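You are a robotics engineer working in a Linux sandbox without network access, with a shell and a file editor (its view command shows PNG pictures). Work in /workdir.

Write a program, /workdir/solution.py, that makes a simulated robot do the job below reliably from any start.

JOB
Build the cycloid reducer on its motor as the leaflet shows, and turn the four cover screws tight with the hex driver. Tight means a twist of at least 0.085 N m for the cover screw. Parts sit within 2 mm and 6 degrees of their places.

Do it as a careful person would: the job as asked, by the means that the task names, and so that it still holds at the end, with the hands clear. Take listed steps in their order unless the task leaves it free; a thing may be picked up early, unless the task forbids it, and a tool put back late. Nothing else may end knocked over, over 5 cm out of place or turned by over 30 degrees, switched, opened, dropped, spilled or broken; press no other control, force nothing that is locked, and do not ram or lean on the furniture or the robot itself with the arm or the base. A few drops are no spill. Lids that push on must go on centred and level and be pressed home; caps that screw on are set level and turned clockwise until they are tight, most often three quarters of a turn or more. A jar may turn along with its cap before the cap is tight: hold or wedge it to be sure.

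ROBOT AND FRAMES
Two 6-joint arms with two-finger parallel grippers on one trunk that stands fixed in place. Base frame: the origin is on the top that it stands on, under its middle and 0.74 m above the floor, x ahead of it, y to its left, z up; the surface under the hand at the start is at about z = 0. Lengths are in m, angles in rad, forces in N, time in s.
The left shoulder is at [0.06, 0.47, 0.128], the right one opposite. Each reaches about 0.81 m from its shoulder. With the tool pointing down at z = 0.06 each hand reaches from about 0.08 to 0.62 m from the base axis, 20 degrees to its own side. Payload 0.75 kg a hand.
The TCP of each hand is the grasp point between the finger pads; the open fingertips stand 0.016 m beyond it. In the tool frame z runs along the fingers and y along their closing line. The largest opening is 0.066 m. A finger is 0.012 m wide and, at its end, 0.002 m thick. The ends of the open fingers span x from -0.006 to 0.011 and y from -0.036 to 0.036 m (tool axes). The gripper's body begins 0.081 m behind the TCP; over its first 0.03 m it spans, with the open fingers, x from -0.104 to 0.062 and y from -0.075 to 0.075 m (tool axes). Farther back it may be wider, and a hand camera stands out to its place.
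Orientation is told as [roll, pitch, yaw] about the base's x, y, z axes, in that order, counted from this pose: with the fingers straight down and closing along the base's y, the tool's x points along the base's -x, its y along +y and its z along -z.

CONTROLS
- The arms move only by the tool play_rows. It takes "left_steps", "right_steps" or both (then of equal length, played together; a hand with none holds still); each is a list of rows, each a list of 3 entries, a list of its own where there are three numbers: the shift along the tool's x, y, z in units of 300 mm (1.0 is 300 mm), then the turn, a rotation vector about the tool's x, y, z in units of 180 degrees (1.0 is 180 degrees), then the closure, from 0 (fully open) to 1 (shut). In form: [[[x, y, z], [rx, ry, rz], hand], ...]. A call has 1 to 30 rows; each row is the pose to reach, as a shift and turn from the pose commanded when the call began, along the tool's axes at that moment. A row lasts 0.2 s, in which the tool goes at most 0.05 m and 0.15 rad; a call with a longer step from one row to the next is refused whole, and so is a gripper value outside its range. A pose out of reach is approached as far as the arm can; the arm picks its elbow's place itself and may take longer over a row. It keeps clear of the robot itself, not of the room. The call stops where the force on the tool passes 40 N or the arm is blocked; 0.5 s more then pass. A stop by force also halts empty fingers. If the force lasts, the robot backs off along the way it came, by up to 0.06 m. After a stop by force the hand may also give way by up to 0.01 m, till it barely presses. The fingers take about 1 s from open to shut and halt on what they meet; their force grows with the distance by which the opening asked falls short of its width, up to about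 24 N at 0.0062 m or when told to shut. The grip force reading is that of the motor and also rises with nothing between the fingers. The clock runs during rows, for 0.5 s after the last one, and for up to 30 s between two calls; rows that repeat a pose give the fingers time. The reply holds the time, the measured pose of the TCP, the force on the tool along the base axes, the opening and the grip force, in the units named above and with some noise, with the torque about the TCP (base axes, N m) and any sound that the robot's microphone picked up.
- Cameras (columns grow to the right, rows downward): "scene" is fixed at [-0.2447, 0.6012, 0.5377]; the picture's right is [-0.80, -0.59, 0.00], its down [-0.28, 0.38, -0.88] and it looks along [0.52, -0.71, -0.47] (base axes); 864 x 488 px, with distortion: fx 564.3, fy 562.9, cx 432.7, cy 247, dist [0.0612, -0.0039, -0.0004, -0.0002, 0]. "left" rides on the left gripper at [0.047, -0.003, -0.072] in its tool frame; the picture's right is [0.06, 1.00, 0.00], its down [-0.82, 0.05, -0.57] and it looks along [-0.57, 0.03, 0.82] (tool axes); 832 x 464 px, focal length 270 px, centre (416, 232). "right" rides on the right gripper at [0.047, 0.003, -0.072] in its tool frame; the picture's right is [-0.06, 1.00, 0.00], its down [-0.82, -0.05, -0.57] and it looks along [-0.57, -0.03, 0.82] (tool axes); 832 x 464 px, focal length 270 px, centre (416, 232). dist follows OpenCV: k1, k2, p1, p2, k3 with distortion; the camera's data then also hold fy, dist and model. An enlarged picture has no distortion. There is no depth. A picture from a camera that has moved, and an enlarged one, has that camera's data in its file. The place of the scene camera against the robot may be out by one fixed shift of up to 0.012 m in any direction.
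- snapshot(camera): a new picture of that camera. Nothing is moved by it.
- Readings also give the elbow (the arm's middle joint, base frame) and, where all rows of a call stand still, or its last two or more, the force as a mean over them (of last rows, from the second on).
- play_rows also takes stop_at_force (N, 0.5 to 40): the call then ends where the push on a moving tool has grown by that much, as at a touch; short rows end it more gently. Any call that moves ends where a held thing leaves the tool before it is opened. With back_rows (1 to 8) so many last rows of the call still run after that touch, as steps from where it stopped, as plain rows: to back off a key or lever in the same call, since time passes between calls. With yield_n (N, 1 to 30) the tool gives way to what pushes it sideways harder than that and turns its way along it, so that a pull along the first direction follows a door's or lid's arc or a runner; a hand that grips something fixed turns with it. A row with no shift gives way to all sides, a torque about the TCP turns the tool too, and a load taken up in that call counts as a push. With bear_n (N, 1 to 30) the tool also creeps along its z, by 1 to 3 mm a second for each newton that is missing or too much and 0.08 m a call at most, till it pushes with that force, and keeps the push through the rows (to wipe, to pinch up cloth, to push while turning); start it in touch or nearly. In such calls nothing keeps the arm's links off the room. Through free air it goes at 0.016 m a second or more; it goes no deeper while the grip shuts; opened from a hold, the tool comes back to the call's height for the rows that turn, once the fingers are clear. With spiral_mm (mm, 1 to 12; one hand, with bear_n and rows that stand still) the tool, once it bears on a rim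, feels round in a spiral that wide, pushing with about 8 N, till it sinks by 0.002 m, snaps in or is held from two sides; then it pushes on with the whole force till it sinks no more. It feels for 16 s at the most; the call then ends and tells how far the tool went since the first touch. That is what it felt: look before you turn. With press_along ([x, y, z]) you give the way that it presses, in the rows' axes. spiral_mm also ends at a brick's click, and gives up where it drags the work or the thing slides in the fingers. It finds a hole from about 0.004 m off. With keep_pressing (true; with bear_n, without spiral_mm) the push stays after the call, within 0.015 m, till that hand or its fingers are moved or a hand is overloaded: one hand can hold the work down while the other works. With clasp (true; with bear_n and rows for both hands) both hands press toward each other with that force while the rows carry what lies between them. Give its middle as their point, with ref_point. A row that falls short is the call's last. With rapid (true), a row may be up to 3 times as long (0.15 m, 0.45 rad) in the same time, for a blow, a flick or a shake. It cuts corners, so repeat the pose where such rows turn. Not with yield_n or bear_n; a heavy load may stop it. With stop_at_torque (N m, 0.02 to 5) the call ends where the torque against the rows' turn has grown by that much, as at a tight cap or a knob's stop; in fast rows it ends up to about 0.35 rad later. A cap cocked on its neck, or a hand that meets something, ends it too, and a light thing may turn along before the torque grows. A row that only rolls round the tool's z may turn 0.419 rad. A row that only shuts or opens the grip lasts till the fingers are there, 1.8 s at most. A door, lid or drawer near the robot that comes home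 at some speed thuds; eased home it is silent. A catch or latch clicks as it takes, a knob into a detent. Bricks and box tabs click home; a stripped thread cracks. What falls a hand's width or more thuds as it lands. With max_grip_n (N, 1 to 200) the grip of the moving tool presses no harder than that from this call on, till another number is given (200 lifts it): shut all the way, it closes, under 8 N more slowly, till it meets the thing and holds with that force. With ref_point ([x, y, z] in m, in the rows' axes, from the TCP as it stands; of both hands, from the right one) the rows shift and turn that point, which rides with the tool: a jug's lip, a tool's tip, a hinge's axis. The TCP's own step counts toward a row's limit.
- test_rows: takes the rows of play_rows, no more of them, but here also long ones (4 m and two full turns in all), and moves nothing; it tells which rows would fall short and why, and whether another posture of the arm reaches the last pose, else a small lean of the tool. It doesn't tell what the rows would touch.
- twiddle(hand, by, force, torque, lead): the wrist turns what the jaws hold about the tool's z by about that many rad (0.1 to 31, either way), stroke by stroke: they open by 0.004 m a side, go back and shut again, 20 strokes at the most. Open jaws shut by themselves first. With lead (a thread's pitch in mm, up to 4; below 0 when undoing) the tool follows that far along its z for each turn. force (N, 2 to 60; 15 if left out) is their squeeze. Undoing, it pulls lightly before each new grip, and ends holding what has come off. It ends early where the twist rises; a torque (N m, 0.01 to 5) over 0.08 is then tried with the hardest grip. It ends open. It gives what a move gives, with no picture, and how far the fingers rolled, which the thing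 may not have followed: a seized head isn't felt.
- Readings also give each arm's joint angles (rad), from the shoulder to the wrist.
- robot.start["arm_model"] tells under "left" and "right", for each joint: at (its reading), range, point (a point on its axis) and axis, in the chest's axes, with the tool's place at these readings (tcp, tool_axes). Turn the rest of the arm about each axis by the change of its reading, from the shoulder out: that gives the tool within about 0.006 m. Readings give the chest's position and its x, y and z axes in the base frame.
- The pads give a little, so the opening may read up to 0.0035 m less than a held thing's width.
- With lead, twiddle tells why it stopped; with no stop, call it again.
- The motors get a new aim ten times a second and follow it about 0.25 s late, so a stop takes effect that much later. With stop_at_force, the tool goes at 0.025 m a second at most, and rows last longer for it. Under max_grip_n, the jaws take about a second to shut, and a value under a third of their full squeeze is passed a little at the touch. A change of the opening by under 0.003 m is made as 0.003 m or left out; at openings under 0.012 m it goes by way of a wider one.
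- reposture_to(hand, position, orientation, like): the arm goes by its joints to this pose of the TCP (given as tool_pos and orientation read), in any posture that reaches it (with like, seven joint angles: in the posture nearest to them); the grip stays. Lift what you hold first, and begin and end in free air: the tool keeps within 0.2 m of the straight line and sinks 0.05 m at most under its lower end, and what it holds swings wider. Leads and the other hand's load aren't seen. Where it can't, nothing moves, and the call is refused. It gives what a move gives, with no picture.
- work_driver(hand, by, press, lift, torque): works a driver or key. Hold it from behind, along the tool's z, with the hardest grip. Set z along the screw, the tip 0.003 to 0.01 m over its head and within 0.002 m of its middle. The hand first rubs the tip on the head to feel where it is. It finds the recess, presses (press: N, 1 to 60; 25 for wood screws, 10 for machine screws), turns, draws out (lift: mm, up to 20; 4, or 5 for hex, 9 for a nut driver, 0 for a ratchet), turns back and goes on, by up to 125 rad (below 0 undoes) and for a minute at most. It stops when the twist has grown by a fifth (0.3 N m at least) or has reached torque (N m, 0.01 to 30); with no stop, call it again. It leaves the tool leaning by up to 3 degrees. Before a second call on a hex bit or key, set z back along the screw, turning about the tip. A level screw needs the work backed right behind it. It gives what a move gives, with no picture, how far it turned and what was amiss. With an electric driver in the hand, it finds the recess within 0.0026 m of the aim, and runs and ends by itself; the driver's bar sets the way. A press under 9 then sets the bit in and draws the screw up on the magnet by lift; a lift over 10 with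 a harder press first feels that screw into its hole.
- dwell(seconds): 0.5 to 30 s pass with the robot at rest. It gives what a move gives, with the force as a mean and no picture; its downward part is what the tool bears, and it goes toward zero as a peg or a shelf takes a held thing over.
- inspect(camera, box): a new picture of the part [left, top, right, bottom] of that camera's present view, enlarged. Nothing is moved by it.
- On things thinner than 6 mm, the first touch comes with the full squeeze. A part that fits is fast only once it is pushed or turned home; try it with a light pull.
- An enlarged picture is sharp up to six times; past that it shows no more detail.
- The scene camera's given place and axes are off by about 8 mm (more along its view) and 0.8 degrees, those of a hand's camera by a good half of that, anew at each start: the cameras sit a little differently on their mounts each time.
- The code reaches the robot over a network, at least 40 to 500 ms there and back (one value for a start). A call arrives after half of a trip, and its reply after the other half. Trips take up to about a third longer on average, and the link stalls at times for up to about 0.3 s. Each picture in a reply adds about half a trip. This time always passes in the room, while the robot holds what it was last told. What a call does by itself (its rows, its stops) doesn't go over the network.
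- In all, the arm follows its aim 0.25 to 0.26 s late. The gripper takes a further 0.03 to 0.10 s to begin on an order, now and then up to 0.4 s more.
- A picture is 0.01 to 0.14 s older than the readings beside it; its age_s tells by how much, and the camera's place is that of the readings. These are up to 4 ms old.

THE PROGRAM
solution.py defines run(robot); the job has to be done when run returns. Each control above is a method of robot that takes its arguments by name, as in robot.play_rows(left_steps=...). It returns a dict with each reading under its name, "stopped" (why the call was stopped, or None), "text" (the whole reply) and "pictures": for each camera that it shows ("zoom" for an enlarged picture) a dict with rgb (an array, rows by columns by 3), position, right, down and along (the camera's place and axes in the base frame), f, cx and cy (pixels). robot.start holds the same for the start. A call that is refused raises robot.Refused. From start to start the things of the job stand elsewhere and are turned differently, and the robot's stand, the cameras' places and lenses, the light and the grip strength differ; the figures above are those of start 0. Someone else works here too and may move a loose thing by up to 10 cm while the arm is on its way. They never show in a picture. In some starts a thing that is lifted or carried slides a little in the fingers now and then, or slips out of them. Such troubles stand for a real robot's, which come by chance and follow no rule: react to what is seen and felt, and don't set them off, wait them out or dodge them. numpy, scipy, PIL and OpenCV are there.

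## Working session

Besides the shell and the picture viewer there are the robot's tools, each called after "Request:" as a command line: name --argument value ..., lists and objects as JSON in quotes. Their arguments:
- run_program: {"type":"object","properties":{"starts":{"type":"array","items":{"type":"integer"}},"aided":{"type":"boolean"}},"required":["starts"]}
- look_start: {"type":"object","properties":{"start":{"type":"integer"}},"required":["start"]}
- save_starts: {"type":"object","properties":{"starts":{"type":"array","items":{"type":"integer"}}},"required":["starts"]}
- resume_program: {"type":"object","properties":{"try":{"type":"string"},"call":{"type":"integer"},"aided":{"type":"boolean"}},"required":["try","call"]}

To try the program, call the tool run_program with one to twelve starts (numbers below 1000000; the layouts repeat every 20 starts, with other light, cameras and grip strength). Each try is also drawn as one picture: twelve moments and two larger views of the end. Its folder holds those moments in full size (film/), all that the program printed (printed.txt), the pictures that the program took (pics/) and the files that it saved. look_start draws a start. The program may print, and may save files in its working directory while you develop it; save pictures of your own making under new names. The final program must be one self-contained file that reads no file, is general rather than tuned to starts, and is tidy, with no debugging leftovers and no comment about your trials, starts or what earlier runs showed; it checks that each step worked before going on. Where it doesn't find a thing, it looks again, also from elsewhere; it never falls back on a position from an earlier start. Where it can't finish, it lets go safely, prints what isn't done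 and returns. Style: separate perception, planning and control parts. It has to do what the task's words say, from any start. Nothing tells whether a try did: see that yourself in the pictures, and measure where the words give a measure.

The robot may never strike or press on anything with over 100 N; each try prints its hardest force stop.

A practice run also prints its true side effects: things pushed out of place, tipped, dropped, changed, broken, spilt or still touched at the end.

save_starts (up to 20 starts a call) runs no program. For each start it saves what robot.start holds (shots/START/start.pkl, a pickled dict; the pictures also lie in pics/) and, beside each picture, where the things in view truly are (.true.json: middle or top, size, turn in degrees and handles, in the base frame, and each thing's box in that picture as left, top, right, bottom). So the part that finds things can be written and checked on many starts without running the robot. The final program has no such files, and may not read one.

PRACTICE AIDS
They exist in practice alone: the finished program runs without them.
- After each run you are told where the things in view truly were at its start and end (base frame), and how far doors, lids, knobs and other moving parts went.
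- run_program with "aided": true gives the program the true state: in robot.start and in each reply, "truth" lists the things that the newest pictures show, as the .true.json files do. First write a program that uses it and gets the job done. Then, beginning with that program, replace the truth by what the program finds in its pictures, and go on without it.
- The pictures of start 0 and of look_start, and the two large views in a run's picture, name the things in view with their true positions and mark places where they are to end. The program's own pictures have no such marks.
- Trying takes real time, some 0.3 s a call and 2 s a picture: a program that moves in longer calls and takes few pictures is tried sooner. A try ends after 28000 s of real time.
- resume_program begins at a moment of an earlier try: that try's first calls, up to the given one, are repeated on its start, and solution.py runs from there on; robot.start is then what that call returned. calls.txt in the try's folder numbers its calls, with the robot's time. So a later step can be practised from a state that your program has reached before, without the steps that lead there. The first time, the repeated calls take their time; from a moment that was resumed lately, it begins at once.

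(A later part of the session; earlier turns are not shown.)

View /workdir/runs/075_start169/film.png

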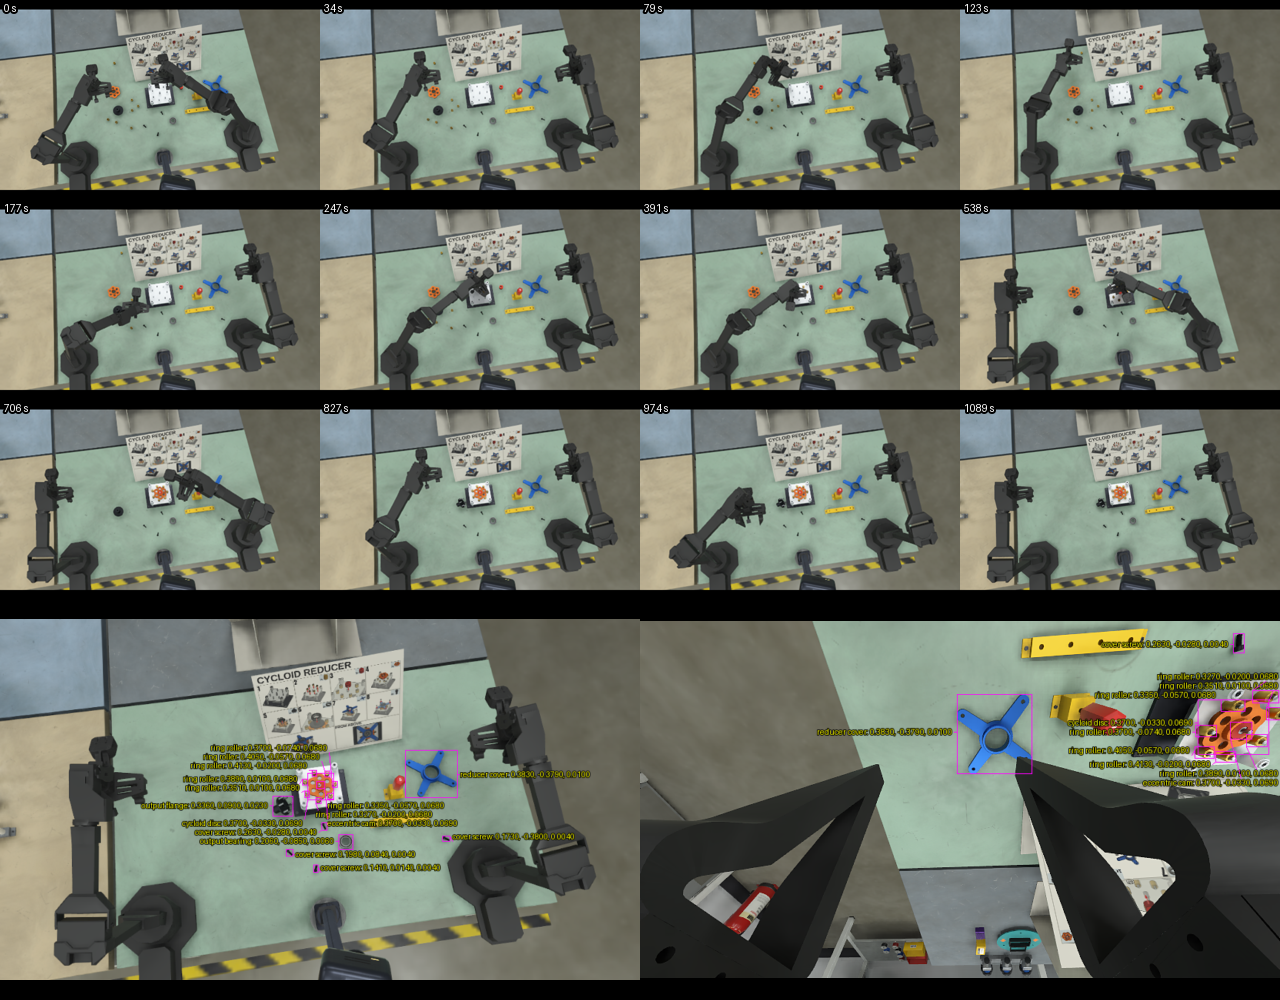

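```bash
cd /workdir && ls && wc -l src/*.py sol.py && cat stub.py
```

```text
__pycache__
an1.py
ba0.py
build.py
dev.py
devlib.py
dv.py
ed.py
ex.py
exp.py
g2.py
g3.py
g4.py
g5.py
g6.py
g7.py
g_finger.py
g_finger2.py
g_motor.py
geo.py
l1.py
l2.py
l3.py
montage.py
p1.py
p2.py
pics
rep.py
runs
s1.py
s2.py
s3.py
s4.py
s5.py
s6.py
shots
sol.py
solution.py
src
start0
stub.py
t1.py
t2.py
t3.py
t4.py
t5.py
t6.py
t7.py
t8.py
u1.py
u10.py
u11.py
u12.py
u13.py
u14.py
u15.py
u16.py
u17.py
u18.py
u19.py
u2.py
u20.py
u21.py
u22.py
u23.py
u24.py
u25.py
u26.py
u27.py
u28.py
u29.py
u3.py
u30.py
u31.py
u32.py
u33.py
u34.py
u35.py
u36.py
u37.py
u38.py
u39.py
u4.py
u40.py
u41.py
u42.py
u43.py
u44.py
u45.py
u46.py
u47.py
u48.py
u49.py
u5.py
u50.py
u51.py
u52.py
u53.py
u54.py
u55.py
u56.py
u6.py
u7.py
u8.py
u9.py
v
   119 src/a_math.py
   259 src/b_vision.py
   163 src/c1_parts.py
   161 src/c2_spot.py
   144 src/c3_fit.py
    85 src/d_chain.py
    48 src/d_chain2.py
   128 src/e1_plan.py
   142 src/e2_scene.py
   238 src/e3_grasp.py
    52 src/e4_drive.py
   195 src/f_arm.py
   162 src/g_cell.py
   185 src/h_fit.py
   246 src/i_drive.py
   108 src/z_run.py
  2435 sol.py
  4870 total
import sys; sys.path.insert(0,'/workdir'); import dev
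def run(robot): dev.go(robot,max_trouble=14,max_real=8500,aims=0)
```

```bash
cd /workdir && cat src/z_run.py
```

```text
# ======================================================================================
# The job
# ======================================================================================


class Job:
    def __init__(self, robot):
        self.robot, self.cell = robot, Cell(robot)
        self.scene, self.scout = self.cell.scene, Scout(self.cell)
        self.fitter = Fitter(self.cell, self.scout)
        self.driver = Driver(self.cell, self.scout, self.fitter)
        self.unsure, self.cam_true = False, False

    def persist(self, step, tries):
        """Runs a step; after trouble it backs off and tries again."""
        for _ in range(tries):
            try:
                return step()
            except (Trouble, self.robot.Refused) as trouble:
                print("Trying again, since", trouble)
                with contextlib.suppress(Trouble, self.robot.Refused):
                    self.back_off()
        raise Trouble("too many tries")

    def back_off(self):
        """Remembers where it went wrong, and lifts the hand off whatever it touches."""
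        arm, self.unsure = self.cell.active, True
        self.cell.setbacks.append((arm, arm.hand))
        if arm.load and arm.opening < 0.6 * arm.load.kind.width:
            self.scene.things.remove(arm.load)
            arm.load = None
        if not arm.load:
            arm.grip(max(arm.opening, FULL_OPENING * (1 - arm.closure)) + PLAY * (arm.closure == 1))
        if arm.hand[2, 3] < 0.25:
            arm.rise(HOVER)

    def empty_hands(self):
        for arm in self.cell.arms:
            if arm.load:
                plan = self.cell.planner(arm.load).put_away(arm)
                if plan.arm is None:
                    raise Trouble("no place to set the %s down" % arm.load.kind.name)
                self.fitter.set_down(arm, plan.target)

    def fit_next(self, kind):
        self.empty_hands()
        if self.unsure or not self.scene.loose(kind):
            self.scene.find_parts(self.scout.views(self.scout.survey()))
            self.unsure = False
        if not self.scene.loose(kind):
            raise Trouble("no %s is to be seen" % kind.name)
        self.fitter.fit(self.scene.next_seat(kind))

    def fit_all(self, kind):
        while len(self.scene.seated(kind)) < kind.count:
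            self.cell.setbacks.clear()
            self.persist(lambda: self.fit_next(kind), 10)

    def tighten_all(self):
        """Tightens the screws crosswise, and comes back to those that gave too much trouble."""
        screws = self.scene.seated(SCREW)
        screws = screws[::2] + screws[1::2]
        for screw in screws * 2:
            if not screw.tight:
                others = [other for other in screws if other is not screw and not other.tight]
                self.cell.setbacks.clear()
                with contextlib.suppress(Trouble):
                    self.persist(lambda: self.driver.tighten([screw, *others]), 5)

    def build(self):
        self.persist(self.scout.get_bearings, 6)
        for kind in PARTS:
            self.fit_all(kind)
            if kind is DISC and not self.scene.seated(FLANGE):
                with contextlib.suppress(Trouble):
                    self.persist(self.fitter.true_cam, 2)
                    self.cam_true = True
        self.tighten_all()

    def park_both(self):
        for arm in sorted(self.cell.arms, key=lambda arm: arm is not self.cell.active):
            self.cell.park(arm)

    def leave(self):
        """Puts the driver into its stand and anything that is still held on the bench, and draws the arms back."""
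        for step in (self.driver.stow, self.empty_hands, self.park_both):
            with contextlib.suppress(Trouble):
                self.persist(step, 4)

    def undone(self):
        missing = {kind: kind.count - len(self.scene.seated(kind)) for kind in PARTS}
        faults = ["%s: %d of %d not fitted" % (kind.name, count, kind.count) for kind, count in missing.items() if count]
        slack = SCREW.count - sum(screw.tight for screw in self.scene.seated(SCREW))
        if slack:
            faults.append("screw: %d of %d not tight" % (slack, SCREW.count))
        if not self.cam_true:
            faults.append("the cam is not known to be set true")
        if self.scene.tool and not self.scene.tool.seated:
            faults.append("the driver is not back in its stand")
        return faults + ["the %s is still in the hand" % arm.load.kind.name for arm in self.cell.arms if arm.load]


def run(robot):
    job = Job(robot)
    with contextlib.suppress(Trouble):
        job.build()
    job.leave()
    print("Not done: " + "; ".join(job.undone()) if job.undone() else "The reducer is built and its screws are tight.")
```

```bash
cd /workdir && cat src/i_drive.py src/e4_drive.py
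```

```text
# ======================================================================================
# Control: driving the screws
# ======================================================================================

THREAD_PITCH = 1.0 * MM
SOCKET_DEPTH = 3.6 * MM
SOCKET_PLAY = 4 * DEG
LEAD_IN = 7 * DEG
TIGHT_TWIST = 0.24
STRAIGHTEN = 0.6


class Socket:
    """The socket in a screw's head: where its rim is, the yaw at which the bit fits, and how far it has yet to sink."""

    def __init__(self, top, yaw, left):
        self.top, self.yaw, self.left, self.turned = top, yaw, left, 0.0

    @property
    def nearly_down(self):
        return self.left < 0.0017

    def follow(self, yaw):
        """Takes in that the screw was turned to this yaw."""
        sunk = (self.yaw - yaw) / (2 * math.pi) * THREAD_PITCH
        self.turned += self.yaw - yaw
        self.top, self.yaw, self.left = self.top - sunk * UP, yaw, self.left - sunk

    def wind_back(self, high):
        """Takes for its yaw the greatest one, up to high, at which the bit fits too."""
        self.yaw = high - (high - self.yaw) % SIXTH


class Driver:
    """Works the hex driver stroke by stroke.  first_hold is how it lay in the hand when it was taken.

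    twists are the joint angles and the torques read so far while turning the present screw.
    """

    def __init__(self, cell, scout, fitter):
        self.cell, self.scene, self.scout, self.fitter = cell, cell.scene, scout, fitter
        self.first_hold, self.aim, self.twists = None, None, []

    @property
    def arm(self):
        return next((arm for arm in self.cell.arms if arm.load and arm.load.kind is DRIVER), None)

    @property
    def tip(self):
        return apply(self.arm.hand, self.arm.held[:3, 3])

    def hand_for(self, tip, yaw):
        return pose(tip, rot_z(yaw)) @ inverse(self.arm.held)

    def slipped(self):
        moved = pose_twist(inverse(self.first_hold) @ self.arm.held)
        return norm(moved[3:]) > 8 * DEG or abs(moved[2]) > 0.007

    def span(self, screw):
        return stroke_span(self.scene.obstacles(self.scene.tool), self.arm.chain, self.arm.held, screw.top)

    def guide(self, top, stations, press=0.0, straighten=0.0, **options):
        """Takes the bit through stations, each a yaw and the height (mm) of its tip over a point.

        With straighten, the hand leans so as to undo that share of the driver's slip in the fingers.
        """
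        arm = self.arm
        grasp = inverse(straightened(arm.held, self.first_hold, straighten))
        arm.move([arm.posture(pose(top + height * MM * UP, rot_z(yaw)) @ grasp) for yaw, height in stations],
                 press, arm.held[:3, 3], **options)

    def go_beside(self, point, yaw):
        """Brings the bit next to a point, so that the camera has a free view of it."""
        arm, hand = self.arm, self.hand_for(point, yaw)
        ahead = unit((point - apply(hand, arm.mount[:3, 3])) * (1, 1, 0))
        self.cell.go(arm, arm.posture(shifted(hand, 0.022 * UP - 0.03 * ahead + 0.014 * np.cross(UP, ahead))))
        self.scout.check_hold(arm)

    def poise(self, point, yaw):
        """Brings the bit's tip exactly over a point, and close to it."""
        self.arm.sink(self.hand_for(point, yaw), 0.004)
        self.arm.sought = self.arm.angles

    def equip(self, screws):
        """Sees to it that an arm holds the driver in a way that suits the first of these screws."""
        if self.arm and (self.slipped() or not self.span(screws[0])):
            self.stow()
        if not self.arm:
            tool, heads = self.scene.tool, [screw.top for screw in screws]
            self.scout.observe(tool)
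            plan = plan_driver(self.scene.obstacles(tool), self.cell.arms, tool.pose, heads, self.cell.setbacks)
            if plan.arm is None:
                raise Trouble("no way to bring the driver to the screw")
            self.first_hold = inverse(plan.grasp.hand)
            self.fitter.take(plan.arm, tool, plan.grasp)
            self.scout.check_hold(plan.arm)
            self.first_hold = plan.arm.held

    def enter_stand(self, mouth, yaw):
        """Sets the bit down on the stand till it finds the hole; gives where that is."""
        arm, aim = self.arm, Aim(0.55 * MM)
        self.cell.go(arm, arm.posture(self.hand_for(mouth + 0.016 * UP, yaw)))
        for _ in range(20):
            shift = aim.shift
            self.poise(mouth + shift, yaw)
            self.guide(mouth + shift, [(yaw, z) for z in (3, 2, 1, 0, -1, -2, -3, -4, -5, -5)])
            if self.tip[2] < mouth[2] - 0.0025:
                return mouth + shift
            aim.learn((shift + self.tip - mouth) / 2, False)
            self.guide(mouth + shift, [(yaw, z) for z in (-1, 3, 7, 11, 16)])
            self.scout.check_hold(arm)
        raise Trouble("the bit does not find the hole in the stand")

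    def stow(self):
        """Puts the driver, if it is held, back into its stand as it stood."""
        arm, tool = self.arm, self.scene.tool
        if not arm:
            return
        mouth, yaw = apply(tool.pose, STAND_DEPTH * UP), heading(tool.pose[:3, 0])
        self.go_beside(mouth, yaw)
        fit = fit_hole(arm.look(mouth, 0.02), mouth, 0.005)
        foot = self.enter_stand(fit.pose[:3, 3] if fit.share > 0.6 else mouth, yaw) - STAND_DEPTH * UP
        if arm.lower(self.hand_for(foot, yaw), firm=True) > 0.005:
            raise Trouble("the driver does not go down in its stand")
        self.fitter.release(arm)
        tool.pose = pose(foot, rot_z(yaw))
        fit = fit_resting(arm.look(tool.middle, DRIVER.size + 0.012), DRIVER, tool.pose, 0.005, 0.3)
        if fit.share < 0.35:
            raise Trouble("the driver is not to be seen in its stand")
        tool.pose, tool.seated = pose(foot, rot_z(heading(fit.pose[:3, 0]))), True

    def sight(self, screw, low, high):
        """Measures a screw's head from beside the driver, with this at one yaw after another if need be."""
        arm, motor = self.arm, self.scene.fixtures["motor"]
        place = pose([*apply(inverse(motor), screw.top)[:2], TIGHT_HEIGHT])
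        for yaw, least in zip(np.linspace(high, low, 4), (0.6, 0.55, 0.5, 0.45)):
            self.go_beside(screw.top, yaw)
            tight = self.scout.sight(arm, place)
            view = arm.look(screw.top, 0.02)
            fit = fit_seated(view, SCREW, tight, np.arange(0, 0.008, 0.0015))
            if fit.share > least:
                left = fit.pose[2, 3] - tight[2, 3]
                screw.pose = motor @ shifted(place, left * UP)
                return Socket(apply(fit.pose, SCREW.height * UP), heading(fit_socket(view, fit.pose).pose[:3, 0]), left)
        raise Trouble("a screw's head is not to be seen")

    def set_bit(self, socket):
        """Presses the bit onto the head, turning it through the socket's play; True if it went in."""
        shift, yaw = self.aim.shift, socket.yaw
        self.poise(socket.top + shift, yaw + LEAD_IN)
        stations = [(yaw + LEAD_IN, z) for z in (3, 1, -1, -2, -2)] + [(yaw + a * DEG, -2) for a in (5, 3, 1, -1, -2)]
        self.guide(socket.top + shift, stations, np.r_[0, 0, 0, 3, 7, [10] * 5])
        felt = self.tip - socket.top
        entered = felt[2] < -0.6 * SOCKET_DEPTH
        self.aim.learn((shift + felt) / 2, entered)
        if entered:
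            socket.top = socket.top + 0.4 * (felt[2] + SOCKET_DEPTH) * UP
        else:
            socket.follow(yaw - SOCKET_PLAY)
        return entered

    def resists(self):
        """Whether the twist that is read now is well over those read before in like postures."""
        arm = self.arm
        self.twists.append((arm.angles, arm.twist))
        usual = np.median([twist for _, twist in self.twists]) + 0.1
        alike = [twist for angles, twist in self.twists if norm(angles - arm.angles) < 0.15]
        return arm.twist > min(usual, *alike) + TIGHT_TWIST

    def turn(self, socket, end):
        """Turns the screw clockwise, by short steps near the end of its thread; True as soon as it resists."""
        arm, start = self.arm, socket.yaw - 2 * DEG
        step, row = (0.27, 0.07) if socket.nearly_down else (6, 0.125)
        marks = np.linspace(start, end, math.ceil((start - end) / step) + 1)
        for high, low in zip(marks, marks[1:]):
            stations = [(yaw, -2) for yaw in np.linspace(high, low, math.ceil((high - low) / row) + 1)[1:]]
            try:
                self.guide(socket.top + self.aim.shift, stations, 6, STRAIGHTEN, stop_at_torque=TIGHT_TWIST)
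                resisted = self.resists()
            except Stopped as stop:
                if "torque" not in str(stop):
                    raise
                arm.renew_aim()
                resisted = True
            if resisted:
                socket.follow(low + wrap(heading((arm.hand @ arm.held)[:3, 0]) - low, 2 * math.pi) + 3 * SOCKET_PLAY)
                return True
            socket.follow(low + SOCKET_PLAY)
        return False

    def draw_out(self, socket):
        """Takes the twist off the bit and lifts it, waggling it the more, the longer it sticks in the socket."""
        waggle = list(zip((0, 0, 0, 1, 1, 0, -1, -1, 0, 1, 0), (-3, -3, -2, -1, 0, 1, 2, 3, 4, 5, 5)))
        for swing in np.array([2, 4, 6, 8, 10]) * DEG:
            self.guide(socket.top + self.aim.shift, [(socket.yaw + way * swing, z) for way, z in waggle])
            if self.tip[2] > socket.top[2] + 0.001:
                return self.arm.rise(0.011)
        raise Trouble("the bit sticks in a screw")

    def return_stroke(self, socket, high):
        """Draws the bit out of the socket and takes it back to where the next stroke begins."""
        start = socket.yaw
        socket.wind_back(high)
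        back = np.linspace(start, socket.yaw + LEAD_IN, math.ceil((socket.yaw - start) / 0.135) + 2)
        stations = [(start, z) for z in (-2, -2, 2, 6, 10, 14)] + [(yaw, 15) for yaw in back]
        self.guide(socket.top + self.aim.shift, stations, np.r_[4, np.zeros(len(stations) - 1)], STRAIGHTEN)
        if self.tip[2] < socket.top[2] + 0.005:
            self.draw_out(socket)

    def reaches(self, socket, low, high):
        """Whether the arm is long enough for the next stroke, as the driver lies in the hand by now."""
        chain, ends = self.arm.chain, (self.hand_for(socket.top + 0.016 * UP, yaw) for yaw in (low, high + LEAD_IN))
        return all(angles is not None and angles[2] > chain.BEND + 0.12 for angles in map(chain.reach, ends))

    def work(self, socket, low, high):
        """Makes strokes between these yaws for as long as that goes well; True once the screw resists."""
        arm, misses, resisted = self.arm, 0, False
        socket.wind_back(high)
        self.cell.go(arm, arm.posture(self.hand_for(socket.top + 0.016 * UP, socket.yaw + LEAD_IN)))
        while not resisted and misses < 2 and socket.left > -0.002 and not self.slipped() and self.reaches(socket, low, high):
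            misses = 0 if self.set_bit(socket) else misses + 1
            resisted = not misses and self.turn(socket, low)
            if resisted:
                self.draw_out(socket)
            else:
                self.return_stroke(socket, high)
            self.scout.check_hold(arm)
        return resisted

    def tighten(self, screws):
        """Turns the first of these screws till, with its head seen to be down, it resists from the outset."""
        screw, self.aim, self.twists = screws[0], Aim(0.8 * MM), []
        lowest, stalls = math.inf, 0
        while stalls < 8:
            self.equip(screws)
            span = self.span(screw)
            if not span:
                raise Trouble("no room to turn the driver")
            socket = self.sight(screw, *span)
            lowest, stalls = (socket.left, 0) if socket.left < lowest - 0.0004 else (lowest, stalls + 1)
            down = socket.nearly_down
            if self.work(socket, *span) and down and socket.turned < 40 * DEG:
                screw.tight = True
                return
        raise Trouble("a screw does not get tight")

# ======================================================================================
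# Planning: the driver's grasp and its strokes
# ======================================================================================

SIXTH = 60 * DEG


def driver_grasp(yaw, lean):
    """The hand in the driver's frame, on two flats of the handle, with the camera on the lower side."""
    rotation = hand_rotation(yaw, -lean)
    return pose(DRIVER.hold * UP - rotation @ HANDLE_PAD, rotation)


def straightened(held, straight, share):
    """The driver's pose in the hand, swung part of the way back to a former direction about the fingers' hold."""
    return turned(held, HANDLE_PAD, share * rot_vector(turn_onto(held[:3, 2], straight[:3, 2])))


def stroke_span(obstacles, chain, held, head):
    """The least and the greatest yaw of the widest stroke that the arm can make on this screw head, or None."""
    yaws = np.arange(120) * 6 * DEG
    postures = []
    for yaw in yaws[:60]:
        low, high = (chain.reach(pose(head + lift * UP, rot_z(yaw)) @ inverse(held)) for lift in (-0.004, 0.016))
        easy = max(strain(chain, low), strain(chain, high)) < 1.5
        postures.append(low if easy and obstacles.arm_gap(chain, low, DRIVER.width) > 0.012 else None)
    best, first = (0.0, 0.0), 0
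    for k, (before, here) in enumerate(zip(postures * 2, (postures * 2)[1:]), 1):
        if before is None or here is None or np.abs(here - before).max() > 0.3:
            first = k
        best = max(best, (yaws[first], yaws[k]), key=lambda span: span[1] - span[0])
    sixths = min(int((best[1] - best[0] - 14 * DEG) // SIXTH), 4)
    return tuple(sum(best) / 2 + way * (sixths * SIXTH + 5 * DEG) / 2 for way in (-1, 1)) if sixths > 0 else None


def plan_driver(obstacles, arms, placement, heads, setbacks):
    """The arm and grasp that serve the first of these screw heads, and the others as well as may be."""
    best = Plan()
    for arm in arms:
        for lean in np.array([15, 24, 30, 35, 39]) * DEG:
            hands = [driver_grasp(k * SIXTH, lean) for k in range(6)]
            costs = [approach_cost(obstacles, arm.chain, placement @ hand, DRIVER.width + PLAY, 0.07)
                     + setback_cost(setbacks, arm, placement @ hand) for hand in hands]
            if min(costs) < math.inf:
                hand = hands[np.argmin(costs)]
                strokes = [stroke_span(obstacles, arm.chain, inverse(hand), head) for head in heads]
                cost = min(costs) + sum(2 * (1 + lean) / (span[1] - span[0]) if span else 4 for span in strokes)
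                if strokes[0] and cost < best.cost:
                    best = Plan(cost, arm, Grasp(hand, DRIVER.width, 0.0))
    return best
```

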